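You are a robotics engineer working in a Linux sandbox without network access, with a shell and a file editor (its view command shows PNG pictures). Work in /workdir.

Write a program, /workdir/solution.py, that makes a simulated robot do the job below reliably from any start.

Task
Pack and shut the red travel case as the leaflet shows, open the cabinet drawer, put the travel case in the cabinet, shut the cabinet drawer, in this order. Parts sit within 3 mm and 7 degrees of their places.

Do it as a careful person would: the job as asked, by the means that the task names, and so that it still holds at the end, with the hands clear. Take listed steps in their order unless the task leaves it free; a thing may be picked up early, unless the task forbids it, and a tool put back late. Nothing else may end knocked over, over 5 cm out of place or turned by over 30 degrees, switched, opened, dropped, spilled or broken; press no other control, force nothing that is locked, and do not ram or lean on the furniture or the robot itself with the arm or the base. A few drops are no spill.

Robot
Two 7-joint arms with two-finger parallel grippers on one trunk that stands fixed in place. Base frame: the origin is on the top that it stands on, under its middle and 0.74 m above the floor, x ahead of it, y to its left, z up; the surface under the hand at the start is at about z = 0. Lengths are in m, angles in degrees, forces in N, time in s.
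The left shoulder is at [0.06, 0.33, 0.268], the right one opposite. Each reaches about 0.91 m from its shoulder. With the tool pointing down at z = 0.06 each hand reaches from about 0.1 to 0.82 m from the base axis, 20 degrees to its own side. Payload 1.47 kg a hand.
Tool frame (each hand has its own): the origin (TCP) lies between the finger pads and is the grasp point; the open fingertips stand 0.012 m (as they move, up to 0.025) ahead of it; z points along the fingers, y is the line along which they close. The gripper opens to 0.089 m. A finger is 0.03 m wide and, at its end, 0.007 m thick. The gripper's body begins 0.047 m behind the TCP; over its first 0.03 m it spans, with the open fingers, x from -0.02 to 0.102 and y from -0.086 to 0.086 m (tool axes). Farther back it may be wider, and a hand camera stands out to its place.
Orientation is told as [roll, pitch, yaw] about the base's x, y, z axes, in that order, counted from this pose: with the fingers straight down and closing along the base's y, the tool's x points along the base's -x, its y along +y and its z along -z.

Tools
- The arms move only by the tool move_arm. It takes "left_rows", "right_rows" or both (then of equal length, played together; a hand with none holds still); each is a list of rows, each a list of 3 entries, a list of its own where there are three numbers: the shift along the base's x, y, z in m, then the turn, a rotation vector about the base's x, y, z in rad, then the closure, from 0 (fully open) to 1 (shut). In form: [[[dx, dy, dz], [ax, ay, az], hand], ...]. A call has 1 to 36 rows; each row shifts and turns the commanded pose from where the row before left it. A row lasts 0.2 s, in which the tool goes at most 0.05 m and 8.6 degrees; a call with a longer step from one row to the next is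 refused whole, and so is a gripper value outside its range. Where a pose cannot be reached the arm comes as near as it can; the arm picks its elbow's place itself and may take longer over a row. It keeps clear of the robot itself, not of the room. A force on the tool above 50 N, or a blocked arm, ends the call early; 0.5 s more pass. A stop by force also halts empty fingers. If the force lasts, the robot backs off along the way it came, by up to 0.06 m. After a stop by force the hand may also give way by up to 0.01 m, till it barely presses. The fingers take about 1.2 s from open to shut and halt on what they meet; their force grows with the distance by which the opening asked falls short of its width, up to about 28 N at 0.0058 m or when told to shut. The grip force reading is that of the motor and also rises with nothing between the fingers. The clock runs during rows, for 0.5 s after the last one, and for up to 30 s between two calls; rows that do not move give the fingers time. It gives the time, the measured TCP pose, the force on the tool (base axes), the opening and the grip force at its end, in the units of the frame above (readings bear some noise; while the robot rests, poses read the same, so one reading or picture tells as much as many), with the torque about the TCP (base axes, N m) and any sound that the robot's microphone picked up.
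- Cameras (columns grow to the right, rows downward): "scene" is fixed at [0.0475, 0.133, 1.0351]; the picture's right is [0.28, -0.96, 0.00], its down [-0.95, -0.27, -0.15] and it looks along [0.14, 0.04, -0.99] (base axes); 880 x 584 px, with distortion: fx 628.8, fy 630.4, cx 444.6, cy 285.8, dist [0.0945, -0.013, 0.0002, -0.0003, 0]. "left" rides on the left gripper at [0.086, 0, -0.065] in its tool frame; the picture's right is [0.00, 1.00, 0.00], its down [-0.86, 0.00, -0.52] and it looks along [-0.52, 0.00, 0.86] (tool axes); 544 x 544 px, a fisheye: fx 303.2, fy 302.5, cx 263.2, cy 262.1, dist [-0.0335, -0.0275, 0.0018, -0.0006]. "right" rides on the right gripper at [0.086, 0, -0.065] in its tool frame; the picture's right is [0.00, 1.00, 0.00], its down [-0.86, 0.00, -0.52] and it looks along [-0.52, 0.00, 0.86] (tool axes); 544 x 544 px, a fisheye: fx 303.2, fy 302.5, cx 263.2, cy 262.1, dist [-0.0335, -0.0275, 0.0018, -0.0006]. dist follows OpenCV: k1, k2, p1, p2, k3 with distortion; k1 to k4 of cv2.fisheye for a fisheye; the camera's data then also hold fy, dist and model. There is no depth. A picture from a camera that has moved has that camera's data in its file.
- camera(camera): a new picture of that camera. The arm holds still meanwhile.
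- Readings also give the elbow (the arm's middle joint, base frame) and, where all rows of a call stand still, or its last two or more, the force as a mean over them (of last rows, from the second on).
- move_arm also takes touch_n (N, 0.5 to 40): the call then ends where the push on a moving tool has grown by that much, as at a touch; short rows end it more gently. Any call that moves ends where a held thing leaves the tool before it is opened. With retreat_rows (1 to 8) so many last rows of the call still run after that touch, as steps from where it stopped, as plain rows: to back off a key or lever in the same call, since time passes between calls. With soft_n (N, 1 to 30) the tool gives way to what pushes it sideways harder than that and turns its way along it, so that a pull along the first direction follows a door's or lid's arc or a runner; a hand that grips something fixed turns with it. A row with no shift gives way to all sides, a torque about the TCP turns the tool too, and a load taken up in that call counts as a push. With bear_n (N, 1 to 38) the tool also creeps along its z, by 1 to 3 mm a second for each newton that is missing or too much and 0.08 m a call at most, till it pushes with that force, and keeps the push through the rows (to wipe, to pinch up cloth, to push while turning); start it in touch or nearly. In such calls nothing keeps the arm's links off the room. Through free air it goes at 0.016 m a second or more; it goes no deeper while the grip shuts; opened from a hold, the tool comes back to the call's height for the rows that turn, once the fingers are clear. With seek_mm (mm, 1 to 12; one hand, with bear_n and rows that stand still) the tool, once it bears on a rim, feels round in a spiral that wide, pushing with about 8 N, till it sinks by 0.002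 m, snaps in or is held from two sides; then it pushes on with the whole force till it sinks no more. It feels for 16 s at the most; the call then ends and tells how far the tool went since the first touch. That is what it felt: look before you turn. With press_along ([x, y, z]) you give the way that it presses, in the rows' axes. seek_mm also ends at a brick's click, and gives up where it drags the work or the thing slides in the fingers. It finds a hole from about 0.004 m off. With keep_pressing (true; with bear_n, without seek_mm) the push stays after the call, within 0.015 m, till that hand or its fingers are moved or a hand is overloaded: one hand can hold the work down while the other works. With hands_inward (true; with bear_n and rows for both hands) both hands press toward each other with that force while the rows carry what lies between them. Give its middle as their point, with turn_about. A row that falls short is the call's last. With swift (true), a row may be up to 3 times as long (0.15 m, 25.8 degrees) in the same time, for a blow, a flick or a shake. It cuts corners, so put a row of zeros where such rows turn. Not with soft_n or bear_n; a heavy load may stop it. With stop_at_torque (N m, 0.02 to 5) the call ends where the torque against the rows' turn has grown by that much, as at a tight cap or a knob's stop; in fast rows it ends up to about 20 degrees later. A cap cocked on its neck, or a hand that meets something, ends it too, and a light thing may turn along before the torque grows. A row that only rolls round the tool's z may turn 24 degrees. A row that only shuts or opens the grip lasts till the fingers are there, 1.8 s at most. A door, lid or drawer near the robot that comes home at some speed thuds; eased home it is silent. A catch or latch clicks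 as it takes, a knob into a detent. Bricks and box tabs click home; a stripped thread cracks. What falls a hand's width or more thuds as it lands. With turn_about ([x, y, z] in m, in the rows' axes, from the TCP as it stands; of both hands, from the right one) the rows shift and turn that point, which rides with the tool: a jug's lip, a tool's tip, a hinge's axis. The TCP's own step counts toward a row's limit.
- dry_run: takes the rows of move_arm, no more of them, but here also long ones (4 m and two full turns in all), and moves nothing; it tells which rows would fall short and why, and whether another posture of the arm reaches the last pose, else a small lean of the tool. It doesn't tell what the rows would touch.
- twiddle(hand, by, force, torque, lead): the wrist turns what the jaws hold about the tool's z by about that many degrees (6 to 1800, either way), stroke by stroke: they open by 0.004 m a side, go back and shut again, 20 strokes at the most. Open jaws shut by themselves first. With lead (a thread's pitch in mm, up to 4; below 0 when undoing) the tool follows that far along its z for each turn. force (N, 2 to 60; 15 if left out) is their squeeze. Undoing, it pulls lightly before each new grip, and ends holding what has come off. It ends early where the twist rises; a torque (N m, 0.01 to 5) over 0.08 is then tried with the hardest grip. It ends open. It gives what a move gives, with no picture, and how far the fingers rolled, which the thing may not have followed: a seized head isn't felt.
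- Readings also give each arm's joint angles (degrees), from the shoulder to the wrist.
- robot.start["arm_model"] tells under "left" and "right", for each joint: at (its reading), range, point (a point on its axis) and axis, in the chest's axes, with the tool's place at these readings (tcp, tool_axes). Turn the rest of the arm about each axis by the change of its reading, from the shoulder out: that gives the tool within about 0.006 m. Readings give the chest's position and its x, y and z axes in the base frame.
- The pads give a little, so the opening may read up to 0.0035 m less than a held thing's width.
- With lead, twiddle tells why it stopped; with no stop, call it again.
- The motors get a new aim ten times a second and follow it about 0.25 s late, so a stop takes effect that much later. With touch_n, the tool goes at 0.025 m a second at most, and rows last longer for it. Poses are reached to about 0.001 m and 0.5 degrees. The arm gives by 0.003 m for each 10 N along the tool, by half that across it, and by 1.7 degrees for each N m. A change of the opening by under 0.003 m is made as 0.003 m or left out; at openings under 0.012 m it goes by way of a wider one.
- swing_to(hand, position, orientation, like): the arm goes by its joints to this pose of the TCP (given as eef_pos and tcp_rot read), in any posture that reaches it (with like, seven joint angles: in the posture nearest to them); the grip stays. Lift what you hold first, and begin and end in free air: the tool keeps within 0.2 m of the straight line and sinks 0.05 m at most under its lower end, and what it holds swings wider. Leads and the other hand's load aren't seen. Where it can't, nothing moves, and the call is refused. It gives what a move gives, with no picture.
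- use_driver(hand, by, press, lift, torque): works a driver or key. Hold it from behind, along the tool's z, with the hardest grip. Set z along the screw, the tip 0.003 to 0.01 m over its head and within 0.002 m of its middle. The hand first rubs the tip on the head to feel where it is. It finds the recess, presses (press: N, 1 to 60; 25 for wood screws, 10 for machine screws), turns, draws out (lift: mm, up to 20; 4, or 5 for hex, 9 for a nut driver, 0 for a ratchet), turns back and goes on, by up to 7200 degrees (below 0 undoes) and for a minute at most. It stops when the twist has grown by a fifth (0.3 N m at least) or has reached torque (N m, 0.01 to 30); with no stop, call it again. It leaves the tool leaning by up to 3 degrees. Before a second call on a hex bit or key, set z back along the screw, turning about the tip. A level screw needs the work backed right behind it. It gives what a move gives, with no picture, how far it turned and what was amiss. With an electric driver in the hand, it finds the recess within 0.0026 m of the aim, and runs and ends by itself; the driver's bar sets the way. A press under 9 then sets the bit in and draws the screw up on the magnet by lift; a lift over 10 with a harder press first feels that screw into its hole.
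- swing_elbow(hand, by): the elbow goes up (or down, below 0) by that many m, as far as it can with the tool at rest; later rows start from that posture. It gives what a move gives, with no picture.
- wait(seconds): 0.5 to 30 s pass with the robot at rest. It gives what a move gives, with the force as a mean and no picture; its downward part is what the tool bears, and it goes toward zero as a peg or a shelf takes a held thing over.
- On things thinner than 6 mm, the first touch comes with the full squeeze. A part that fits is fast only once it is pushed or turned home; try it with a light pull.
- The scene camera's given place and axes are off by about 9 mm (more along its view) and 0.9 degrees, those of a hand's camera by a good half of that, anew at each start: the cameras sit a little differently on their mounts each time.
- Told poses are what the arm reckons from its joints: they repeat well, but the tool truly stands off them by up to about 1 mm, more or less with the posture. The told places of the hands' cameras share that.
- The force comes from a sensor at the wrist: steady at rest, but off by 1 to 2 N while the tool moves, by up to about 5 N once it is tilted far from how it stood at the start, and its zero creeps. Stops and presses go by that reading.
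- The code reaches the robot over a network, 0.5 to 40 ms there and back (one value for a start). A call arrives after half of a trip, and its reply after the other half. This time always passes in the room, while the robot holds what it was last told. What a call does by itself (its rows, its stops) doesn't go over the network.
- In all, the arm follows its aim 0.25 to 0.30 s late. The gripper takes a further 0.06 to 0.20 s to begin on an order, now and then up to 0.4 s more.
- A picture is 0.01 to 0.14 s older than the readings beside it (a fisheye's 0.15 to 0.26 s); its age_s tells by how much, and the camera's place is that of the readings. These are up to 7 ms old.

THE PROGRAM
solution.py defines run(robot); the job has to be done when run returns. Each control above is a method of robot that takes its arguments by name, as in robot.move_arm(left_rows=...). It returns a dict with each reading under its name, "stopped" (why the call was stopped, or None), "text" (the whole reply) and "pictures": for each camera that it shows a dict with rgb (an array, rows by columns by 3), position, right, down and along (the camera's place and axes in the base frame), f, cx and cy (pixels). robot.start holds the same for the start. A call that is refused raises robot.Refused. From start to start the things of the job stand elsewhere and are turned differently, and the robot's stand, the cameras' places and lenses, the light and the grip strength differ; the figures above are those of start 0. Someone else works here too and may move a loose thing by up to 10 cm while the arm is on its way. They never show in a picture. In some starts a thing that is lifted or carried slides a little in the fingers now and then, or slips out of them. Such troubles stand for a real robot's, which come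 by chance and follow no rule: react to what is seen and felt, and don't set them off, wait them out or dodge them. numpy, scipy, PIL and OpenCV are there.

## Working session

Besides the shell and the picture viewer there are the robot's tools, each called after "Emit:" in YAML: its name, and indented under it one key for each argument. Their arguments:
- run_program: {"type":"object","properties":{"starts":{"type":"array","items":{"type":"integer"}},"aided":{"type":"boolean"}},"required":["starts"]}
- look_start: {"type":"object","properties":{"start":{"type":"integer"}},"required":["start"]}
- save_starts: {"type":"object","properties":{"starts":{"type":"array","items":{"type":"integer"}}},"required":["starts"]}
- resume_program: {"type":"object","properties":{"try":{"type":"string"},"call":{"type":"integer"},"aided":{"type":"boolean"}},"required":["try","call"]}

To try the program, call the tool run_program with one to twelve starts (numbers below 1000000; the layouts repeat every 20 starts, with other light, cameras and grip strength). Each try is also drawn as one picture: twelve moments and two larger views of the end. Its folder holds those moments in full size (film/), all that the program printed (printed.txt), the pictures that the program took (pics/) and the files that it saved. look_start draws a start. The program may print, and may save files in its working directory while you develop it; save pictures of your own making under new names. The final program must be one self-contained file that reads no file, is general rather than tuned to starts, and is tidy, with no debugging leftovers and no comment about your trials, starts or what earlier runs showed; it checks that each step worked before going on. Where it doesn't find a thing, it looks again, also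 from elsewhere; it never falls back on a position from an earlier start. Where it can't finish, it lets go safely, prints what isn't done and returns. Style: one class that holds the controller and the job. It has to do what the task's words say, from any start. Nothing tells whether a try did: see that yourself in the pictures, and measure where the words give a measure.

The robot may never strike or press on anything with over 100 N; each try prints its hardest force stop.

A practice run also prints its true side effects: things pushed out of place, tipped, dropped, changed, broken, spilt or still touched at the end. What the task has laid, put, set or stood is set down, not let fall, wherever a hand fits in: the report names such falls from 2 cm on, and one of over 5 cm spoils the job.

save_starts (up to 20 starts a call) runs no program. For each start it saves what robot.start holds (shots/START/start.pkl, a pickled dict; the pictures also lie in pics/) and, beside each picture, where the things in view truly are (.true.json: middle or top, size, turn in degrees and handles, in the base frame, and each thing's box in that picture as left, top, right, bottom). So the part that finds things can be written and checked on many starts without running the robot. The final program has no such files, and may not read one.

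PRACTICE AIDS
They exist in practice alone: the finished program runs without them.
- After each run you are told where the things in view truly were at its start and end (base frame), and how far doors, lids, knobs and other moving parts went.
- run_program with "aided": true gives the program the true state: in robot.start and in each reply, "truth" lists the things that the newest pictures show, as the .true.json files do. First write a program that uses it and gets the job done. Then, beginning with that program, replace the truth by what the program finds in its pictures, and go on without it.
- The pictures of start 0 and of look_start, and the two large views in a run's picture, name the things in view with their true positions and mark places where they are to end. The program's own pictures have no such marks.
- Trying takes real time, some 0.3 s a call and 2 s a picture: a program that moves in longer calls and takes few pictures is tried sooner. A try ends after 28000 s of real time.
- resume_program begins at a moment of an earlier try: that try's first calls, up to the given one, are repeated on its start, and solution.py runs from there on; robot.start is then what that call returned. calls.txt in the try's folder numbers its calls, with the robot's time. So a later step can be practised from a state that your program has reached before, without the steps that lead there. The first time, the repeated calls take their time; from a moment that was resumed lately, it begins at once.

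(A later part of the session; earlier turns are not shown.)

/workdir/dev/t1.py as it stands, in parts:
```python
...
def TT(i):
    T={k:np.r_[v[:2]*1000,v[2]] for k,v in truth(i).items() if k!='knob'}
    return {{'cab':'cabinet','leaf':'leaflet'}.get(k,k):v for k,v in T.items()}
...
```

```bash
cd /workdir && sed -n 801,1200p dev/e_job.py; cat dev/shim.py dev/mk.sh
```

```text
        self.approach(hand, arc[1:], ['case'])
        self.grasp(hand, arc[2], 13, 2.5, .5)
        self.things = {**self.obstacles('case'), 'shut case': shifted(case, 0, -HALF)}
        self.move(hand, arc[3:-2], 5, touch=10)
        self.fingers(hand, 13)
        self.move(hand, withdrawal(self.aim[hand], 18), 12)

    def lower_lid(self, hand):
        """With a finger on either side of the standing lid's edge, tip it over and ease it down."""
        hinge = shifted(self.things['shut case'], 0, HALF)
        starts = at(hinge, 35, -3, 62, np.array([0, 180]))
        flip = 180 * self.approach(hand, np.stack([raised(starts, 50), starts], 1), ['shut case'])
        self.fingers(hand, 80)
        if self.move(hand, starts[flip // 180], 6, touch=3):
            raise Setback('the fingers met the lid on the way down')
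        self.fingers(hand, 45)
        for ajar in (78, 66, 54, 44, 36, 30, 25, 21):
            pose, self.opening[hand] = astride(hinge, ajar, flip)
            self.move(hand, pose, 4)
        aside = raised(self.aim[hand], 0)
        aside[:2] = shifted(np.r_[aside[:2], hinge[2]], 0, -5)[:2]
        self.move(hand, [aside, raised(aside, 50)], 4)

    def press_lid(self, hand):
        """Press on the lid near its clasp, and tell whether it lies as low as a shut lid does."""
        self.fingers(hand, 0)
        poses = at(self.things['shut case'], 0, -8, SHUT_HEIGHT + fingertip(0), np.arange(0, 360, 90))
        pose = poses[self.approach(hand, np.stack([raised(poses, 60), poses], 1), ['shut case'])]
        shut = not self.move(hand, raised(pose, 4), 5, touch=3) and self.move(hand, raised(pose, -5), 1.5, touch=3)
        if shut:
            self.move(hand, raised(self.aim[hand], -3), 1.5)
        self.move(hand, raised(pose, 60), 15)
        return shut

    # ----------------------------------------------------------------------------- the cabinet

    def out(self):
        return -local(self.things['cabinet'], self.things['drawer'])[1]

    def read_drawer(self, hand):
        """Look where the cabinet stands and how far its drawer is out."""
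        self.park(OTHER[hand])
        for span, reach in ((290, 30), (350, 120), (250, 120)):
            view = self.look(hand, at(self.things['cabinet'], 0, -85 - self.out() / 2, 44)[:3], span)
            state = 'cabinet' if self.out() > 30 else 'shut cabinet'
            cabinet = self.recognise(view, state, self.things['cabinet'], reach)
            if cabinet is not None:
                for part, y, out, play, least in (('drawer', -88, 78, 62, .45), ('knob', -109.5, 8, 10, .25)):
                    place, score = match([view], part, shifted(cabinet, 0, y - out), (0, play), 0)
                    if score > least:
                        out = np.clip(y - local(cabinet, place)[1], 0, DRAWER_TRAVEL)
                        self.things.update(cabinet=cabinet, drawer=shifted(cabinet, 0, -out))
                        return
        raise Setback('the drawer is not to be seen')

    def nudge_cabinet(self):
        """If the robot is in the drawer's way, slide the cabinet back a little by the shut drawer's knob."""
        for _ in range(2):
            cabinet = self.things['cabinet']
            moved = np.linalg.norm((cabinet - self.homes.setdefault('cabinet', cabinet))[:2])
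            behind = clearance(footprint('cabinet', cabinet), self.obstacles('cabinet', 'drawer'), ()).min()
            way = min(DRAWER_TRAVEL + 2 - drawer_limit(cabinet), 41 - moved, behind - 5)
            if way > 3:
                self.read_drawer(self.stroke(0, way))

    def clear_drawers_way(self):
        """Have the shut case lie clear of the drawer, where a hand that reaches into it can take it."""
        self.read_drawer('left')
        self.nudge_cabinet()
        cabinet = self.things['cabinet']
        out = min(drawer_limit(cabinet), DRAWER_TRAVEL)
        others = {**self.obstacles('shut case'), 'drawer': shifted(cabinet, 0, -out)}
        places = np.vstack([self.things['shut case'], spots(range(-90, 90, 30))])
        reaching = [np.minimum(body_room(hand, places, 0, others),
                               body_room(hand, berth_in_drawer(cabinet, out), DRAWER_FLOOR, {})) for hand in SIDE]
        free = np.minimum(np.max(reaching, 0), clearance(footprint('shut case', places), others).min(-1) - 15)
        if free[0] < 8:
            now = self.obstacles('shut case')
            carrying = np.array([body_room(hand, places, 0, now) for hand in SIDE])
            carrying = np.minimum(carrying, carrying[:, :1])
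            best = np.argmax(np.minimum(np.minimum(free, carrying.max(0)), 20)
                             - np.linalg.norm(places[:, :2] - places[0, :2], axis=1) / 40)
            hand = list(SIDE)[carrying[:, best].argmax()]
            self.put(hand, self.sight_shut_case(hand), places[best], 0, 15)
            self.sight_shut_case(hand)

    def slide_drawer(self, opening):
        """Pull the drawer out as far as it comes, or push it home; with a new grip where room ends."""
        hand, before = 'left', -np.inf
        for _ in range(5):
            self.read_drawer(hand)
            goal = min(drawer_limit(self.things['cabinet']), DRAWER_TRAVEL) if opening else 0
            at_stop = abs(self.out() - before) < 2 and (self.out() > 100 if opening else self.out() < 5)
            if abs(self.out() - goal) < 2.5 or at_stop:
                return
            before, hand = self.out(), self.stroke(goal)
        raise Setback('the drawer does not go all the way')

    def stroke(self, goal, beyond=0.):
        """Slide the drawer toward a goal with one grip, and the cabinet so far beyond. Gives the hand."""
        cabinet, start = self.things['cabinet'], self.out()
        inward = at(cabinet, 0, 1) - at(cabinet)
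        for hand, poses, gap, width, out in drawer_strokes(cabinet, start, goal, self.obstacles('drawer'))[:30]:
            self.park(OTHER[hand])
            self.untwist(hand)
            if self.travel(hand, withdrawal(poses[0], 45)[0], [*poses, *withdrawal(poses[-1] + beyond * inward, 45)]):
                self.grasp(hand, poses[0], gap, width)
                end = self.aim[hand] + (start - out) * inward
                self.things.update(cabinet=shifted(cabinet, 0, beyond), drawer=shifted(cabinet, 0, beyond - out))
                if beyond:
                    self.shove(hand, end + beyond * inward)
                elif not self.move(hand, end - np.clip(start - out, -6, 6) * inward, 5, touch=7):
                    self.move(hand, end + {0: 4, DRAWER_TRAVEL: -2}.get(out, 0) * inward, 1, touch=4)
                self.fingers(hand, gap)
                self.move(hand, withdrawal(self.aim[hand], 45), 15)
                return hand
        raise Setback('no hand reaches the drawer')

    def sight_shut_case(self, hand):
        """Look at the shut case and give the height of its underside; after a fall, feel for that."""
        self.park(OTHER[hand])
        base = DRAWER_FLOOR * (distance(at(self.things['shut case']), 'drawer', self.things['drawer']) < 0)
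        self.locate(hand, 'shut case', 200, base)
        if self.lost:
            print('The shut case has fallen; the tools in it cannot be checked again.')
            self.fingers(hand, 0)
            poses = at(self.things['shut case'], 0, 0, 105 + fingertip(0), np.arange(0, 360, 45))
            self.move(hand, raised(poses[self.approach(hand, poses[:, None])], -82), 3, touch=2)
            base = max(self.pose(hand)[2] - fingertip(0) - SHUT_HEIGHT, 0)
            self.move(hand, raised(self.aim[hand], 60), 15)
            self.locate(hand, 'shut case', 200, base)
        return base

    def put(self, hand, base, goal, floor, height):
        """Take the shut case across its width, and set it down on a floor from that height."""
        flip, turn, pitch = grid((0, 180), (0, 180), BODY_PITCHES)
        here = body_grip(self.things['shut case'], base, flip, pitch)
        there = body_grip(goal, floor, flip + turn, pitch)
        ending = np.minimum(room(hand, there, {} if floor else self.obstacles('shut case')), 25)
        swing = np.array([abs(winding(hand, a) - winding(hand, b))[0] for a, b in zip(here, there)])
        above, gap, but = (35, 75, ['shut case']) if base < 5 else (60, 66, ['shut case', 'drawer'])
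        index = self.approach(hand, np.stack([raised(here, above), here], 1), but, pitch / 10 + swing / 30 - ending)
        self.grasp(hand, here[index], gap, 56)
        self.lost.clear()
        self.carry(hand, 'shut case', goal + [0, 0, turn[index]], there[index], height)
        self.release(hand, 63, height + 30)

    def stow_case(self):
        """Set the shut case down in the open drawer, and see that it lies there."""
        berth = berth_in_drawer(self.things['cabinet'], self.out())
        margins = {hand: min(body_room(hand, self.things['shut case'], 0, self.obstacles('shut case')),
                             body_room(hand, berth, DRAWER_FLOOR, {})) for hand in SIDE}
        hand = max(margins, key=margins.get)
        self.read_drawer(hand)
        for _ in range(3):
            base = self.sight_shut_case(hand)
            x, y = local(self.things['drawer'], footprint('shut case', self.things['shut case']))
            if abs(base - DRAWER_FLOOR) < 6 and abs(x).max() < 110 and y.min() > -80:
                del self.things['shut case']
                return
            self.put(hand, base, berth_in_drawer(self.things['cabinet'], self.out()), DRAWER_FLOOR, 53)
        raise Setback('the case does not lie in the drawer')

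    # --------------------------------------------------------------------------------- the job

    def tidy_up(self):
        """Slide the rest back to where it stood, and take the hands away."""
        self.park('left')
        if 'rest' in self.homes:
            self.drag_rest(self.homes['rest'])
        self.park('right')

    def steps(self):
        return [('find the things', self.survey),
                ("calibrate the right hand's camera", partial(self.calibrate, 'right')),
                ('make room to work', self.arrange),
                ('feel the height of the case', self.feel_level),
                ("calibrate the left hand's camera", partial(self.calibrate, 'left')),
                *[(f'pack the {tool.name}', partial(self.pack, tool)) for tool in TOOLS],
                ('check the packing', self.check_packing),
                ('shut the case', self.shut_case),
                ("clear the drawer's way", self.clear_drawers_way),
                ('open the drawer', partial(self.slide_drawer, True)),
                ('put the case in the drawer', self.stow_case),
                ('shut the drawer', partial(self.slide_drawer, False)),
                ('tidy up', self.tidy_up)]

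    def recover(self, afresh):
        """Let go after a setback and, to start afresh, bring both arms into a plain posture."""
        swings = [partial(self.swing_up, hand, 370, 330 * SIDE[hand]) for hand in SIDE if afresh]
        for action in [self.let_go, *swings]:
            with suppress(Setback, self.robot.Refused):
                action()

    def run(self):
        steps = self.steps()
        for index, (name, step) in enumerate(steps):
            for attempt in range(8):
                try:
                    step()
                    break
                except (Setback, self.robot.Refused, LookupError, ValueError) as setback:
                    print(f'{name}: {setback}')
                    self.recover(attempt % 2)
            else:
                print('Not done: ' + ', '.join(name for name, _ in steps[index:]))
                return
        print('Done.')


def run(robot):
    Job(robot).run()


import re, pickle, time as _time, traceback
JOINTS = False
np.set_printoptions(precision=1, suppress=True, linewidth=200)
_match, _solve, _fit = match, solve, fit
def match(views, name, centre, reach, spread, base=0.):
    r = _match(views, name, centre, reach, spread, base)
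    print('    match', name, r[0], 'd', np.r_[local(np.asarray(centre), r[0]), r[0][2] - centre[2]], '%.2f' % r[1])
    if 'n' in views[-1]:
        with open('marks.txt', 'a') as f: f.write(repr((views[-1]['n'], name, r[0].tolist(), float(base), float(r[1]), views[-1]['mount'].tolist())) + '\n')
    return r
def solve(views, *a):
    r = _solve(views, *a)
    if len(views) > 1: print('    solve', r[0], r[1].round(2).tolist(), '%.2f' % r[2])
    return r
def fit(view, name, place, freedom=0):
    r = _fit(view, name, place, freedom)
    print('    fit', name, r and (r[0], len(r[1][0])))
    return r
_stray = find_stray
def find_stray(views, tool, centre, reach, *a):
    r = _stray(views, tool, centre, reach, *a); print('    stray', reach, r[0], '%.2f' % r[1]); return r
_unl = unlikeness
def unlikeness(*a):
    r = _unl(*a); print('   unlike %.3f' % r); return r
class Counting:
    def __init__(s, r): s.r = r; s.n = 0; s.start = s.last = r.start; s.Refused = r.Refused
    def __getattr__(s, k):
        def f(**a):
            s.n += 1
            try: r = getattr(s.r, k)(**a)
            except s.Refused as e: print('    REFUSED', k, str(e)[:200]); raise
            if k == 'dry_run' and 'short' in r['text']: print('    DRY', r['text'].replace('\n', ' ')[:700])
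            if k == 'swing_to': print('    swing', a['hand'], np.int32(s.last[a['hand'] + '_joint angles']), np.int32(r[a['hand'] + '_joint angles']), r['stopped'] or '')
            if 'left_joint angles' in r: s.last = r
            return r
        return f
RESUME = None
class Dbg(Job):
    n = first = 0
    def truth(self, reply):
        t = reply.get('truth')
        if t:
            moved = []
            for x in (t['things'] if isinstance(t, dict) else t):
                o = self.T.get(x['name']); self.T[x['name']] = x
                if o and 'centre' in x and 'elastic' not in x['name'] and 'lid' not in x['name']:
                    d = 1000 * (np.array(x['centre']) - o['centre']); a = wrap(x.get('yaw', 0) - o.get('yaw', 0))
                    if np.linalg.norm(d) > 3 or abs(a) > 3: moved.append('%s %s %d' % (x['name'].split()[-1][:4] + x['name'][0], np.int32(d.round()), a))
            if moved: print('    MOVED', '; '.join(moved))
    def picture(self, hand):
        self.readings = self.robot.wait(seconds=.6)
        reply = self.robot.camera(camera=hand); self.truth(reply)
        p = reply['pictures'][hand]; Dbg.n += 1
        v = make_view(p, self.pose(hand), self.gap(hand), self.mount[hand]); v['n'] = Dbg.n
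        pickle.dump(({k: x for k, x in p.items() if k != 'rgb'}, cv2.imencode('.jpg', p['rgb'], [1, 97, cv2.IMWRITE_JPEG_SAMPLING_FACTOR, cv2.IMWRITE_JPEG_SAMPLING_FACTOR_444])[1], self.pose(hand), self.gap(hand), self.mount[hand], dict(self.things), dict(self.T)), open('v%03d.pkl' % Dbg.n, 'wb'))
        print('  pic', Dbg.n, hand, self.pose(hand), 'j', np.int32(self.readings[hand + '_joint angles']), 't=%.0f' % self.readings['time'])
        return v
    def move(self, hand, poses, pace=45., touch=None):
        try: r = super().move(hand, poses, pace, touch)
        except Setback:
            print('    FAILED', hand, self.pose(hand), 'to', np.atleast_2d(poses)[-1], 'j', np.int32(self.readings[hand + '_joint angles']), re.findall(r'[^\n]*short by[^\n]*', self.readings['text'])[:1]); raise
        if JOINTS: print('    j', hand, self.pose(hand), np.int32(self.readings[hand + '_joint angles']))
        snd = [l for l in self.readings['text'].split('\n') if 'sound' in l or 'thud' in l or 'click' in l]
        if touch or snd or False:
            c = self.things.get('case', self.things.get('shut case')); p = self.pose(hand)
            print('    touch', hand, r, p, 'off', p[:3] - np.atleast_2d(poses)[-1][:3], 'F', np.array(self.readings[hand + '_ft_force']), 'gap %.1f' % self.gap(hand), snd or '', str(self.readings['stopped'])[:60] if r and VERB else '')
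        return r
    def lie_of(self, tool):
        r = super().lie_of(tool)
        T = {k: v for k, v in self.T.items()}
        t = [v for k, v in T.items() if k.endswith(tool.name)]; c = T.get('travel case')
        if t and c:
            g = lambda v: np.r_[1000 * np.array(v['centre'][:2]), v['yaw']]
            try: h = shifted(g(c), 0, 29.3); print('    true lie', np.r_[local(h, g(t[0])), wrap(g(t[0])[2] - h[2])])
            except Exception as e: print('    ', t, e)
        return r
    def tr(self, tool):
        for k, v in self.T.items():
            if k.endswith(tool.name): print('   TRUE', tool.name, 1000 * np.array(v['centre']), v['yaw'], 'tilt', v.get('tilt'))
    def inspect(self, tool, least):
        r = super().inspect(tool, least); self.tr(tool); return r
    def find(self, tool):
        r = super().find(tool); self.tr(tool); return r
    def reaches(self, hand, poses):
        r = super().reaches(hand, poses)
        if not r: print('    dry run fails', hand, poses[0], poses[-1])
        return r
    def fingers(self, hand, gap):
        was = self.opening[hand]; r = super().fingers(hand, gap)
        if gap == 0 and was != 0: print('    closed', hand, self.pose(hand), 'gap %.1f' % r, 'grip', self.readings[hand + '_grasp_force'], 'F', np.array(self.readings[hand + '_ft_force']), 'j', np.int32(self.readings[hand + '_joint angles']))
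        return r
    def run(self):
        self.T = {}; self.robot = Counting(self.robot)
        if RESUME:
            self.robot.n, self.first, state = RESUME; self.__dict__.update(pickle.loads(state))
            self.__dict__.setdefault('swung', [])
            if getattr(self, 'home', None) is not None: self.homes['rest'] = self.home
        for name in SHOW:
            def wrapped(*a, _f=getattr(self, name), _n=name):
                r = _f(*a); print('  ' + _n, getattr(a[-1], 'name', '') if a else '', r); return r
            setattr(self, name, wrapped)
        super().run()
    def steps(self):
        def wrap_step(index, name, step):
            def f():
                state = {k: v for k, v in self.__dict__.items() if k not in ['robot', 'readings', 'T', 'first'] + SHOW}
                with open('states.txt', 'a') as o: o.write(repr((self.robot.n, index, pickle.dumps(state))) + '\n')
                print('==', index, name, 'call', self.robot.n, 't=%.0f' % self.readings['time'], 'real %.0f' % (_time.time() - T0)); step()
                if name.startswith('feel'): print('  level', self.level)
            return name, f
        return [wrap_step(i, *s) for i, s in enumerate(super().steps())][self.first:STOP]
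SHOW = ['find', 'retrieve', 'drag', 'plan_table', 'tip_in_hand', 'lie_of', 'sight_case', 'make_room_for_lid', 'press_lid', 'stroke', 'sight_shut_case']
def run(robot):
    global T0; T0 = _time.time()
    import sys, io
    log = open('log.txt', 'w'); out = sys.stdout
    class Tee:
        line = ''
        def write(s, t):
            log.write(t); log.flush(); s.line += t
            if s.line.endswith('\n'):
                if not s.line.startswith((' ', '==')): out.write(s.line)
                s.line = ''
        def flush(s): pass
    sys.stdout = Tee()
    try: Dbg(robot).run()
    finally: sys.stdout = out
#!/bin/sh
# mk.sh final | mk.sh [STOP] [extra.py]
cd /workdir; cat dev/a_head.py dev/b_geo.py dev/c_vis.py dev/d_plan.py dev/e_job.py > dev/main.py
if [ "$1" = final ]; then cp dev/main.py solution.py; else (cat dev/main.py dev/shim.py; echo "STOP = ${1:-99}; VERB = True"; [ -n "$2" ] && cat $2) > solution.py; fi
python -c "import ast;ast.parse(open('solution.py').read())"
```

```bash
cd /workdir && ls runs | tail -15; cat dev/lg.sh; dev/lg.sh 89_138 '.' 220 | awk '/== 13/,0' | head -120
```

```text
088_start124
088_start125
088_start126
089_start127
089_start128
089_start129
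089_start130
089_start131
089_start132
089_start133
089_start134
089_start135
089_start137
089_start138
089_start139
#!/bin/sh
# lg.sh RUN[_START] [pattern] [width]: compact log
case $1 in *_*) d=/workdir/runs/$(printf %03d ${1%_*})_start${1#*_};; *) d=$(ls -d /workdir/runs/$(printf %03d $1)_*);; esac
grep -E "${2:-.}" $d/log.txt | sed -e 's/stopped in row.*//' -e 's/  */ /g' -e 's/\[ /[/g' -e 's/ \]/]/g' -e 's/touch //' -e 's/ right/ R/; s/ left/ L/; s/False/-/; s/True/HIT/' | cut -c1-${3:-130}
== 13 clear the drawer's way call 607 t=924 real 651
 pic 76 L [281.9 269.1 246.3 81.8 18. -0.2] j [20 -53 -17 155 4 76 -89] t=944
 match shut cabinet [356.1 200.4 -96.5] d [-2. -2. 0.] 0.92
 fit shut cabinet (array([356.2, 199.6, -96.6]), 50)
 match drawer [246.1 218.4 -96.6] d [-6. 54.5 0.] 0.06
 match knob [247.4 212.2 -96.6] d [0. 8. 0.] 0.57
== 14 open the drawer call 615 t=944 real 662
 pic 77 L [280.4 270.8 246.1 81.8 18. -0.2] j [19 -54 -17 155 4 76 -89] t=948
 match shut cabinet [356.2 199.6 -96.6] d [-0. 0. 0.] 0.92
 fit shut cabinet (array([356.3, 199.4, -96.7]), 50)
 match drawer [245.8 218.5 -96.7] d [-6. 54. 0.] 0.07
 match knob [247.5 211.8 -96.7] d [0.5 8. 0.] 0.58
 R - [236.9 210. 55.3 -6.8 -10. 19.9] off [0.2 0.6 0.2] F [-0.7 0.3 -0.8] gap 45.2 
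 closed R [236.9 208. 53.6 -6.9 -9.9 19.6] gap 22.0 grip 27.8 F [-1.3 -3.1 -0.5] j [43 27 27 121 -54 18 -59]
 R - [184.8 214. 53.4 -7.4 -10. 19.7] off [3. -1.9 -1.7] F [2. -0.9 -1.] gap 22.0 
 R - [177.7 214.7 53.4 -7.4 -9.9 19.7] off [1.9 -1.9 -1.7] F [1.9 -1.2 -1.1] gap 22.0 
 FAILED R [165.7 201.2 127.9 -6.9 -10.1 20.1] to [166.7 202.2 131.7 -6.7 -10. 20.] j [42 14 37 127 -40 25 -63] ['right hand out of reach, approached as far as the arm can: row 7 (row 7: the arm would meet the other arm; 
open the drawer: the R arm stopped: out of reach
 FAILED R [165.5 200.5 130.8 -6.9 -10.1 20.2] to [156.5 186.7 204.5 -6.9 -10.1 20.1] j [41 13 38 127 -39 25 -63] ['right hand out of reach, approached as far as the arm can: row 1 (row 1: the arm would meet the other arm
 R - [200. 196.7 169.9 -6.8 -7. 13.9] off [-0.2 0.4 -0.9] F [-0.7 0.2 -0.8] gap 45.2 
 R - [230.4 157.3 211. -6.6 -4.8 10.1] off [-0.4 -0. 0.2] F [-0.8 0.3 -0.8] gap 45.2 
 R - [264.6 153.5 250.4 -6.7 -3.3 6.7] off [-0.9 0.4 -0.4] F [-0.8 0. -0.7] gap 45.2 
== 14 open the drawer call 639 t=991 real 684
 MOVED drawc [-59 7 0] 0
 pic 78 L [195.4 171.4 245.9 -138. 17.9 -0.2] j [26 -62 30 155 8 82 83] t=1011
 match cabinet [354.4 199.7 -96.7] d [-0. -2. 0.] 0.86
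 fit cabinet (array([354.5, 200.2, -96.5]), 46)
 match drawer [206.2 215.1 -96.5] d [2. 17. 0.] 0.89
 L - [209.2 206.4 85.9 -96.6 25. -0.4] off [-0.5 0.4 -0.8] F [0.5 0.1 1.] gap 30.0 
 closed L [209.8 206.4 86.6 -96.6 25.1 -0.3] gap 11.6 grip 28.2 F [0.2 0.3 1.4] j [5 -43 58 166 20 61 119]
 L - [142.6 214.2 86.8 -96.6 25. 0.1] off [0.4 0.5 0.1] F [3.1 -2.3 0.6] gap 11.6 
 L HIT [136.9 215.1 86.8 -96.7 24.9 0.2] off [2.7 0.5 0.1] F [-0.2 0.8 1.5] gap 11.6 
 stroke L
 MOVED drawc [-75 9 0] 0
 pic 79 L [217.8 157.8 246. -76.6 17.9 -0.2] j [12 -41 33 142 9 88 137] t=1033
 match cabinet [350.5 200.6 -96.5] d [0. -4. 0.] 0.70
 fit cabinet (array([351.7, 199.9, -96.8]), 32)
 match drawer [132.5 232.3 -96.8] d [-6. -55.5 0.] 0.84
== 15 put the case in the drawer call 660 t=1033 real 703
 pic 80 R [188.5 157.1 246.3 -102.5 17.9 0.] j [-2 -21 71 125 31 47 -24] t=1057
 match cabinet [353.7 199.7 -96.8] d [-0. 2. 0.] 0.89
 fit cabinet (array([353.7, 199.1, -96.4]), 38)
 match drawer [134.2 229.6 -96.4] d [-6. -55.5 0.] 0.76
 swing R [-2 -21 71 125 31 47 -24] [48 -6 25 126 6 41 -7] 
 pic 81 R [256.4 -179.2 122.1 -61.7 17.9 -0.2] j [44 -39 -23 169 4 49 -94] t=1066
 match shut case [227.8 -125.5 31.2] d [-0. -1. 0.] 0.84
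 sight_shut_case 0.0
 R - [228.7 -125.2 30.6 -148.7 0. 0.] off [0.9 0.3 0.6] F [-0.1 0.2 -0.4] gap 75.2 
 closed R [228.3 -125.6 30.3 -148.7 0. 0.] gap 56.0 grip 27.4 F [-0.5 -0.1 -0.3] j [27 -13 28 170 16 22 8]
 FAILED R [192.3 216.3 115.7 -96.1 -0.1 0.] to [192.4 217.1 106.5 263.6 0. 0.] j [45 29 36 103 -20 54 6] ['right hand out of reach, approached as far as the arm can: row 27 (row 27: the arm would meet the other arm; shor
put the case in the drawer: the R arm stopped: out of reach
 FAILED R [192.4 215.9 115.7 -96.1 -0.1 0.] to [192.3 216.3 27. -96.1 -0.1 0.] j [44 29 36 103 -20 54 6] ['right hand out of reach, approached as far as the arm can: row 1 (row 1: the arm would meet the other arm; short 
== 15 put the case in the drawer call 683 t=1083 real 729
 MOVED caset [-19 -484 257] -93; pushk [-34 -448 257] -93; pickb [-10 -455 258] -93; filep [12 -459 257] -93; clipf [14 -463 258] -93; twees [-10 -457 258] -93; clipt [-34 -449 257] -92
 pic 82 L [248.8 257.7 246. 42.1 18.1 0.1] j [33 -51 -21 151 0 86 -117] t=1103
 match cabinet [351.7 199.3 -96.4] d [-0. -2. 0.] 0.64
 fit cabinet (array([352.3, 199.8, -96.7]), 38)
 match drawer [132.3 225. -96.7] d [0.5 -55.5 0.] 0.84
 pic 83 L [237.9 258.5 145.1 42.1 18.1 0.1] j [31 -49 -25 167 -4 69 -120] t=1106
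 match shut case [268.2 277.4 -224.1] d [68.9 -69. 52.] -0.35
 pic 84 L [238.4 258.2 295.9 42.1 18.1 0.1] j [34 -52 -18 144 1 94 -114] t=1111
 match shut case [376.8 290.2 -328.6] d [93.1 -175.6 -52.5] -0.05
 pic 85 L [238.3 258.2 145.4 42.1 18.1 0.1] j [31 -49 -25 167 -4 69 -120] t=1115
 match shut case [269. 276.1 -224.1] d [67.6 -69.9 52.] -0.35
 pic 86 L [238.4 258.2 295.5 42.1 18.1 0.1] j [34 -53 -19 144 1 94 -114] t=1119
 match shut case [376.8 290.2 -328.6] d [93.1 -175.6 -52.5] -0.05
 pic 87 L [238.2 258.2 145.6 42.1 18.1 0.1] j [31 -49 -26 167 -4 69 -120] t=1123
 match shut case [267.6 277.3 -225.1] d [68.7 -68.4 51.] -0.35
 swing R [-30 -34 -22 128 -12 84 13] [38 -48 1 142 -8 74 41] 
 MOVED caset [100 437 31] 62; pushk [101 409 25] 62; pickb [86 418 24] 62; filep [71 425 25] 62; clipf [74 429 25] 62; twees [89 420 25] 62; clipt [103 410 25] 61
 pic 88 R [300. -170.4 329.9 -179.9 14.8 -0.1] j [38 -48 1 142 -8 74 41] t=1136
 match shut case [305. -78. 4.5] d [78. -95. 94.5] 0.40
 match shut case [305. -78. 4.5] d [78. -95. 94.5] 0.40
 FAILED R [307.9 -505.7 330. 135.2 4.2 0.] to [210. -610. 300. 118. 0. 0.] j [10 -46 -29 133 -23 85 34] []
put the case in the drawer: the R arm stopped: 
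 swing L [-25 -19 -30 116 -10 80 8] [0 -46 0 142 0 68 0] 
 swing R [10 -46 -29 133 -23 85 34] [0 -46 0 142 0 69 0] 
== 15 put the case in the drawer call 724 t=1144 real 785
 MOVED caset [-54 -445 -275] -38; pushk [-37 -400 -291] -38; pickb [-46 -432 -291] -38; filep [-55 -459 -291] -42; clipf [-57 -465 -272] -25; twees [-50 -435 -270] -35; clipt [-36 -408 -273] -39
 pic 89 R [190.3 155.9 246. -100.1 18.3 -0.3] j [37 -7 36 126 10 41 -12] t=1154
 match cabinet [352.3 199.8 -96.7] d [-0. 0. 0.] 0.91
 fit cabinet (array([353.9, 197.8, -96.8]), 42)
 match drawer [134.6 229.9 -96.8] d [-6. -55.5 0.] 0.76
 pic 90 R [273.7 -131.8 122.1 -119.9 18. -0.3] j [34 -39 8 174 23 29 -36] t=1160
 match shut case [240.7 -156.7 4.5] d [-70.3 -73.5 0.] -0.16
 pic 91 R [273.6 -132.1 272. -119.9 18. -0.3] j [28 -53 7 155 16 62 -32] t=1164
 match shut case [168.4 -225.3 -4.5] d [-147.7 -136.1 -9.] 0.00
 pic 92 R [274.2 -131.5 121.9 -119.9 18. -0.3] j [34 -39 9 174 24 29 -37] t=1168
 match shut case [240.7 -156.7 4.5] d [-70.3 -73.5 0.] -0.15
 pic 93 R [273.9 -131.7 272.1 -119.9 18. -0.3] j [28 -53 7 155 15 62 -31] t=1172
 match shut case [199.7 -241.8 -30.5] d [-117.8 -155. -35.] 0.00
 pic 94 R [274. -131.7 121.9 -119.9 18. -0.3] j [33 -39 9 174 24 29 -38] t=1176
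 match shut case [240.7 -156.7 4.5] d [-70.3 -73.5 0.] -0.16
 swing R [27 -52 6 145 14 71 -30] [38 -48 1 142 -8 74 41] 
 pic 95 R [299.6 -170.1 330. 179.9 14.9 -0.1] j [38 -48 1 142 -8 74 41] t=1181
 match shut case [634. -36.3 -101.] d [36.3 234. -11.] 0.26
 match shut case [634. -36.3 -101.] d [36.3 234. -11.] 0.26
 swing L [-27 -19 -28 116 -9 80 8] [22 -58 1 147 -5 77 23] 
 pic 96 L [300. 249.8 329.6 179.9 15.1 -0.1] j [22 -58 1 147 -5 77 23] t=1190
 match shut case [727.1 -455.5 59.5] d [455.5 327.1 149.5] 0.00
 match shut case [736.9 41.2 -258.5] d [-41.2 336.9 -168.5] 0.00
 swing R [0 -47 -40 127 -28 92 31] [-16 -52 0 145 3 73 -17] 
 pic 97 R [330.5 -400.6 330.1 179.9 15. 0.] j [-16 -52 -1 145 3 73 -17] t=1202
 match shut case [738.4 303.9 -220.] d [-303.9 338.4 -130.] 0.00
 match shut case [645. 37. -176.] d [-37. 245. -86.] 0.04
 swing L [0 -27 -48 115 -19 83 18] [-34 -45 0 141 9 71 -35] 
 pic 98 L [330.2 469.5 330. 179.9 14.9 -0.1] j [-34 -45 0 141 9 71 -35] t=1210
 match shut case [745.8 577.9 77.] d [-577.9 345.8 167.] 0.00
 match shut case [652.2 -145.1 -250.] d [145.1 252.2 -160.] 0.00
 swing R [-43 -32 -13 129 -7 82 7] [62 -36 3 135 -12 75 66] 
 pic 99 R [239.9 -60.1 329.7 179.9 14.9 0.] j [61 -36 2 135 -12 75 66] t=1221
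 match shut case [749.1 179. 78.] d [-179. 349.1 168.] 0.00
 match shut case [247.9 -609.2 -40.] d [609.2 -152.1 50.] 0.28
 swing L [-58 -16 -3 117 0 79 0] [58 -44 2 139 -11 77 62] 
 pic 100 L [240.1 99.6 329.9 -180. 15.1 -0.1] j [58 -44 2 139 -11 77 62] t=1232
 match shut case [745.9 160.6 75.5] d [-160.6 345.9 165.5] 0.00
 match shut case [475.5 -413.2 -214.] d [413.2 75.5 -124.] 0.04
put the case in the drawer: the shut case was not where it had been
== 15 put the case in the drawer call 786 t=1232 real 839
 swing R [19 -64 -47 129 -42 100 45] [-36 -34 -19 133 -11 78 11] 
```

```bash
cd /workdir && cat dev/t24.py dev/t1.py; for d in runs/0[5-9]*; do s=${d#*start}; l=$((s%20)); case $l in 1|7|16|18) if [ -f $d/log.txt ] && grep -q '== 15' $d/log.txt; then echo "$d L$l: $(awk '/== 15/,/== 16/' $d/log.txt | grep -E 'closed|FAILED|touch (left|right) True' | sed -e 's/  */ /g' | cut -c1-75 | tr '\n' '|' | cut -c1-260)"; fi;; esac; done
```

```text
exec(open('/workdir/dev/t1.py').read())
import pickle,glob
for r in sys.argv[1:]:
  o=[]
  for d in sorted(glob.glob('/workdir/runs/%03d_start*'%int(r))):
    m=[]
    for l in open(d+'/states.txt'):
        n,i,s=eval(l)
        if 5<=i<=11:
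            t=pickle.loads(s)['things']; ob=lambda *b:{k:v for k,v in t.items() if k not in b}
            m.append([packing_room(t['case'],ob('case')),packing_room(t['case'],ob('case','rest')),picking_room(t['rest'],ob('rest','case')),60-abs(wrap(t['case'][2]+90))])
    o.append('%s:%s'%(d.split('start')[1],np.int32(np.min(m,0))))
  print(' '.join(o))
import sys,time; sys.path.insert(0,'dev')
exec(''.join(open('dev/%s.py'%n).read() for n in ('a_head','b_geo','c_vis','d_plan','e_job')))
from vis import load,mont
from lay import truth
np.set_printoptions(precision=2,suppress=True,linewidth=200)
def TT(i):
    T={k:np.r_[v[:2]*1000,v[2]] for k,v in truth(i).items() if k!='knob'}
    return {{'cab':'cabinet','leaf':'leaflet'}.get(k,k):v for k,v in T.items()}
def V(f,mount=np.zeros(6),h='right'):
    d=load('runs/%s.pkl'%f); s=d['state']
    return make_view(d['pic'],np.r_[1000*np.array(s[h+'_eef_pos']),s[h+'_tcp_rot'][::-1]],1000*s[h+'_finger_gap'],np.array(mount,float))
def draw(v,name,place,base=0,im=None,S=1):
    if im is None: im=cv2.resize(v['rgb']*(.6+.4*v['seen'][...,None]),None,fx=S,fy=S,interpolation=cv2.INTER_CUBIC).clip(0,255).astype(np.uint8)
    for c,z,polys,w,rim in PATTERNS[name][1]:
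        for p in polys:
            q=np.vstack([np.linspace(a,b,6) for a,b in zip(p,np.roll(p,-1,0))])
            cv2.polylines(im,[np.int32(16*((project(v,at(place,q[:,0],q[:,1],base+z)[:,:3])+.5)*S-.5))],True,(0,255,0),1,cv2.LINE_AA,4)
    return im
runs/051_start7 L7:  closed left [151.7 211. 55.3 18.3 -10.3 19.6] gap 22.0 grip 27.7 F [ 1.4 -|
runs/055_start16 L16:  closed left [151.6 213.9 54.9 19.1 -9.7 20. ] gap 22.1 grip 26.4 F [ 1.2 -| touch left True [269.9 255. 55.1 18.8 -9.5 20.2] off [-2.8 -2.3 -0. ] F [-|
runs/055_start18 L18:  closed left [139.5 210. 86.7 -95.4 24.7 0. ] gap 11.5 grip 28.7 F [ 0.8 0.| closed right [174.1 213.6 54.3 -5.8 -10.2 19.4] gap 21.5 grip 28.5 F [-0.5|
runs/067_start21 L1:  closed right [172.6 161.1 90.4 98.5 0.1 -0.2] gap 11.5 grip 28.3 F [ 0.3 -| closed right [ 188.8 227.1 52.7 -171.5 24.6 -19.9] gap 22.3 grip 27.8 F [-| touch right True [ 250. 236.3 53. -171.7 24.2 -19.9] off [-6.1 -1.3 -1.2] |
runs/067_start27 L7:  closed left [143.5 218.8 55.4 16.7 -10. 19.9] gap 21.6 grip 24.0 F [ 0. -2| touch left True [269.6 257.4 55.2 16.3 -9.9 19.9] off [-2. -1.3 0.1] F [ 1|
runs/067_start56 L16:  closed left [167.1 182.8 54.9 26.9 -9.9 19.7] gap 21.9 grip 28.1 F [ 3.5 -| touch left True [167.6 183.1 54.8 26.5 -9.9 19.7] off [-100.3 -52.6 -0.3] | closed left [169.7 183.3 54.9 27.7 -9.9 20.5] gap 21.9 grip 27.9 F [-3.5 4| touch left True [278.2 238.3 54
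runs/073_start58 L18:  closed left [141.5 209.9 86.4 -94.6 25.1 -0.4] gap 11.6 grip 28.3 F [0. 0.| closed right [176.8 212. 53.1 -5.1 -10.1 19.6] gap 22.0 grip 27.8 F [-1.2 | touch right True [239.9 206.5 52.9 -5.3 -9.7 19.6] off [-3.7 -2.3 -2.2] F |
runs/074_start61 L1:  closed right [ 353.4 8. 29.4 -137.2 0. 0.1] gap 56.1 grip 22.7 F [ 0.3 0.3| touch right True [215.4 236.1 52.4 -80.2 0.2 0. ] off [0.2 0.5 0.9] F [ 0.|
runs/074_start67 L7:  closed right [198.3 -87.4 30.4 15.1 -0.3 0. ] gap 55.9 grip 27.0 F [ 0.2 -| touch right True [232.4 246.6 53.2 -71.9 -0.3 0. ] off [-0.4 0.1 1.7] F [ |
runs/080_start78 L18:  closed left [ 275.9 -17.9 27.8 -163.7 25.1 0.1] gap 56.1 grip 27.9 F [ 0.1| touch left True [192. 211.2 52.3 -97.1 25.1 0. ] off [0.7 0.3 2.8] F [ 1.6|
runs/083_start81 L1:  closed right [ 357.3 1.6 29.2 -135.1 -0.2 0.2] gap 55.9 grip 28.0 F [-0.1 |
runs/083_start87 L7:  closed right [ 200.4 -63. 29.9 -148.7 -0.2 0. ] gap 56.0 grip 27.6 F [ 0.2| touch right True [227.8 250.1 52.8 -72.8 -0.2 0. ] off [ 0.4 -0.7 1.3] F [|
runs/083_start96 L16:  closed right [ 361.8 -150.4 29.4 -164. 0.1 -0.2] gap 56.0 grip 24.3 F [-0.| touch right True [232. 245.4 86. -69.4 0.1 -0.6] off [ 0.3 0.2 34.5] F [-0|
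runs/087_start116 L16:  closed right [ 380.8 -81.5 30.1 -117.1 -0.1 0.2] gap 0.0 grip 22.8 F [0.4 | closed right [ 352.8 -162.8 29.7 -118. 0.2 -0.1] gap 56.0 grip 27.1 F [0.2| touch right True [227.6 253.5 52.7 -72.6 0.1 -0.1] off [ 0.1 -0.1 1.2] F [|
runs/087_start118 L18:  closed left [ 273.4 -16.6 28.6 -164. 25. 0.3] gap 56.1 grip 27.5 F [0.3 1.| touch left True [194.6 205. 52.7 -94.1 25.2 -0.2] off [ 0. -0.3 3.2] F [0.|
runs/087_start121 L1:  closed right [ 307.1 -46.9 121.9 -121.3 18. -0.1] gap 0.0 grip 21.1 F [ 0.| touch right True [ 338.7 5.5 51.1 -137.1 0.1 0.2] off [-0.2 -0.1 3.7] F [ | closed right [ 339.6 5.9 29.5 -137.2 -0.1 -0.1] gap 56.2 grip 27.7 F [ 0.3| touch right True [215. 239.3 52
runs/089_start127 L7:  closed right [ 208.1 -60.7 30. -149. -0.1 0. ] gap 56.2 grip 27.7 F [ 0.1 | touch right True [233.1 248.1 55.7 -71.9 -0.1 -0.1] off [0.7 1.2 4.2] F [ |
runs/089_start138 L18:  closed right [ 228.3 -125.6 30.3 -148.7 0. 0. ] gap 56.0 grip 27.4 F [-0.5| FAILED right [192.3 216.3 115.7 -96.1 -0.1 0. ] to [192.4 217.1 106.5 263.| FAILED right [192.4 215.9 115.7 -96.1 -0.1 0. ] to [192.3 216.3 27. -96.1 | FAILED right [ 307.9 -505.7 330
```

```bash
cd /workdir && python - <<'E'
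exec(open('dev/t1.py').read())
for i in range(20): print(i, {k:np.int32(v) for k,v in TT(i).items()})
E
awk '/== 15/,/== 16/' runs/083_start96/log.txt | sed -e 's/  */ /g' | cut -c1-170 | head -40
```

```text
0 {'case': array([149, 108, 154], dtype=int32), 'rest': array([ 186,  -74, -118], dtype=int32), 'cabinet': array([ 394,  429, -108], dtype=int32), 'leaflet': array([570,  30, -88], dtype=int32)}
1 {'case': array([345, -36, -35], dtype=int32), 'rest': array([ 281, -226,  -59], dtype=int32), 'cabinet': array([356, 257, -81], dtype=int32), 'leaflet': array([ 589, -240,  -81], dtype=int32)}
2 {'case': array([265,  45,  86], dtype=int32), 'rest': array([ 311, -219,  -81], dtype=int32), 'cabinet': array([ 396,  309, -115], dtype=int32), 'leaflet': array([ 611, -136,  -90], dtype=int32)}
3 {'case': array([311,  46,   7], dtype=int32), 'rest': array([ 354, -171, -121], dtype=int32), 'cabinet': array([499, 383, -83], dtype=int32), 'leaflet': array([603, -66, -94], dtype=int32)}
4 {'case': array([215, 115, -26], dtype=int32), 'rest': array([ 297, -103, -111], dtype=int32), 'cabinet': array([ 463,  321, -120], dtype=int32), 'leaflet': array([ 553, -102,  -82], dtype=int32)}
5 {'case': array([354, -40,   7], dtype=int32), 'rest': array([ 348, -208,  -91], dtype=int32), 'cabinet': array([454, 260, -93], dtype=int32)}
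6 {'case': array([408, -40,  -4], dtype=int32), 'rest': array([ 357, -297,  -81], dtype=int32), 'cabinet': array([ 391,  230, -124], dtype=int32), 'leaflet': array([ 628, -228,  -96], dtype=int32)}
7 {'case': array([221, -42,  84], dtype=int32), 'rest': array([ 160, -183,  -89], dtype=int32), 'cabinet': array([358, 287, -72], dtype=int32), 'leaflet': array([ 542, -181,  -81], dtype=int32)}
8 {'case': array([332, -19, -74], dtype=int32), 'rest': array([ 281, -195,  -83], dtype=int32), 'cabinet': array([ 429,  356, -102], dtype=int32), 'leaflet': array([534, -71, -81], dtype=int32)}
9 {'case': array([ 324, -168,   95], dtype=int32), 'rest': array([ 147, -192,  -90], dtype=int32), 'cabinet': array([401, 209, -84], dtype=int32), 'leaflet': array([ 542, -197,  -87], dtype=int32)}
10 {'case': array([410, -54,   6], dtype=int32), 'rest': array([ 395, -186,  -95], dtype=int32), 'cabinet': array([407, 232, -90], dtype=int32)}
11 {'case': array([340, -39, -41], dtype=int32), 'rest': array([ 228, -226,  -96], dtype=int32), 'cabinet': array([411, 256, -73], dtype=int32), 'leaflet': array([ 581, -174,  -79], dtype=int32)}
12 {'case': array([ 419, -113, -122], dtype=int32), 'rest': array([ 355, -291,  -82], dtype=int32), 'cabinet': array([ 452,  225, -119], dtype=int32), 'leaflet': array([ 609, -163,  -92], dtype=int32)}
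13 {'case': array([217,  13,   0], dtype=int32), 'rest': array([ 407, -215,  -95], dtype=int32), 'cabinet': array([416, 288, -80], dtype=int32), 'leaflet': array([ 643, -111,  -95], dtype=int32)}
14 {'case': array([416, -95, 136], dtype=int32), 'rest': array([ 437, -289, -126], dtype=int32), 'cabinet': array([439, 273, -94], dtype=int32)}
15 {'case': array([ 266,  -31, -152], dtype=int32), 'rest': array([ 192, -194,  -72], dtype=int32), 'cabinet': array([439, 287, -65], dtype=int32), 'leaflet': array([ 572, -166,  -96], dtype=int32)}
16 {'case': array([322,   6, -14], dtype=int32), 'rest': array([ 223, -222,  -58], dtype=int32), 'cabinet': array([346, 285, -71], dtype=int32), 'leaflet': array([ 583, -108,  -88], dtype=int32)}
17 {'case': array([221, -73,  -1], dtype=int32), 'rest': array([ 301, -242, -124], dtype=int32), 'cabinet': array([454,  82, -90], dtype=int32), 'leaflet': array([ 673, -199,  -86], dtype=int32)}
18 {'case': array([145, -53, 146], dtype=int32), 'rest': array([ 165, -196,  -88], dtype=int32), 'cabinet': array([358, 199, -97], dtype=int32), 'leaflet': array([ 534, -217,  -97], dtype=int32)}
19 {'case': array([280, -91, -21], dtype=int32), 'rest': array([ 260, -259,  -86], dtype=int32), 'cabinet': array([465, 197, -93], dtype=int32), 'leaflet': array([ 540, -189,  -78], dtype=int32)}
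== 15 put the case in the drawer call 730 t=1085 real 760
 pic 77 right [263.7 192. 245.1 -69.1 18.1 -0.4] j [ 47 8 17 108 13 51 -53] t=1088
 match cabinet [374.8 300.6 -68.9] d [0. 0. 0.] 0.92
 fit cabinet (array([374.9, 300.5, -68.9]), 36)
 match drawer [182.4 232.7 -68.9] d [ -6. -38. 0.] 0.76
 pic 78 right [ 340.8 -209.4 121.9 -109. 18. -0.4] j [ 25 -30 -10 167 17 33 -68] t=1094
 match shut case [ 361.5 -151.5 -163.8] d [-1. 0. 0.] 0.90
 sight_shut_case 0.0
 touch right False [ 361.7 -150.4 29.3 -164. 0. -0.2] off [ 0.2 1.1 -0.7] F [-0.3 0. 0.5] gap 75.6 
 closed right [ 361.8 -150.4 29.4 -164. 0.1 -0.2] gap 56.0 grip 24.3 F [-0.5 0. 0.6] j [ 8 2 21 153 -2 23 16]
 touch right True [232. 245.4 86. -69.4 0.1 -0.6] off [ 0.3 0.2 34.5] F [-0.1 1.1 0.5] gap 55.2 stopped in row 9 (right hand): the force on the tool changed
 MOVED caset [-130 396 23] 94; pushk [-172 388 23] 94; pickb [-156 410 23] 94; filep [-148 430 23] 94; clipf [-147 429 23] 95; twees [-158 409 23] 94; clipt [-170 388 23]
 pic 79 right [253.1 187.5 144.9 -69.1 17.7 0.5] j [ 16 21 52 119 -7 34 -40] t=1120
 match shut case [231.4 244.1 -69.4] d [ 1. -1. 0.] 0.90
 sight_shut_case 23.5
== 16 shut the drawer call 753 t=1120 real 791
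```

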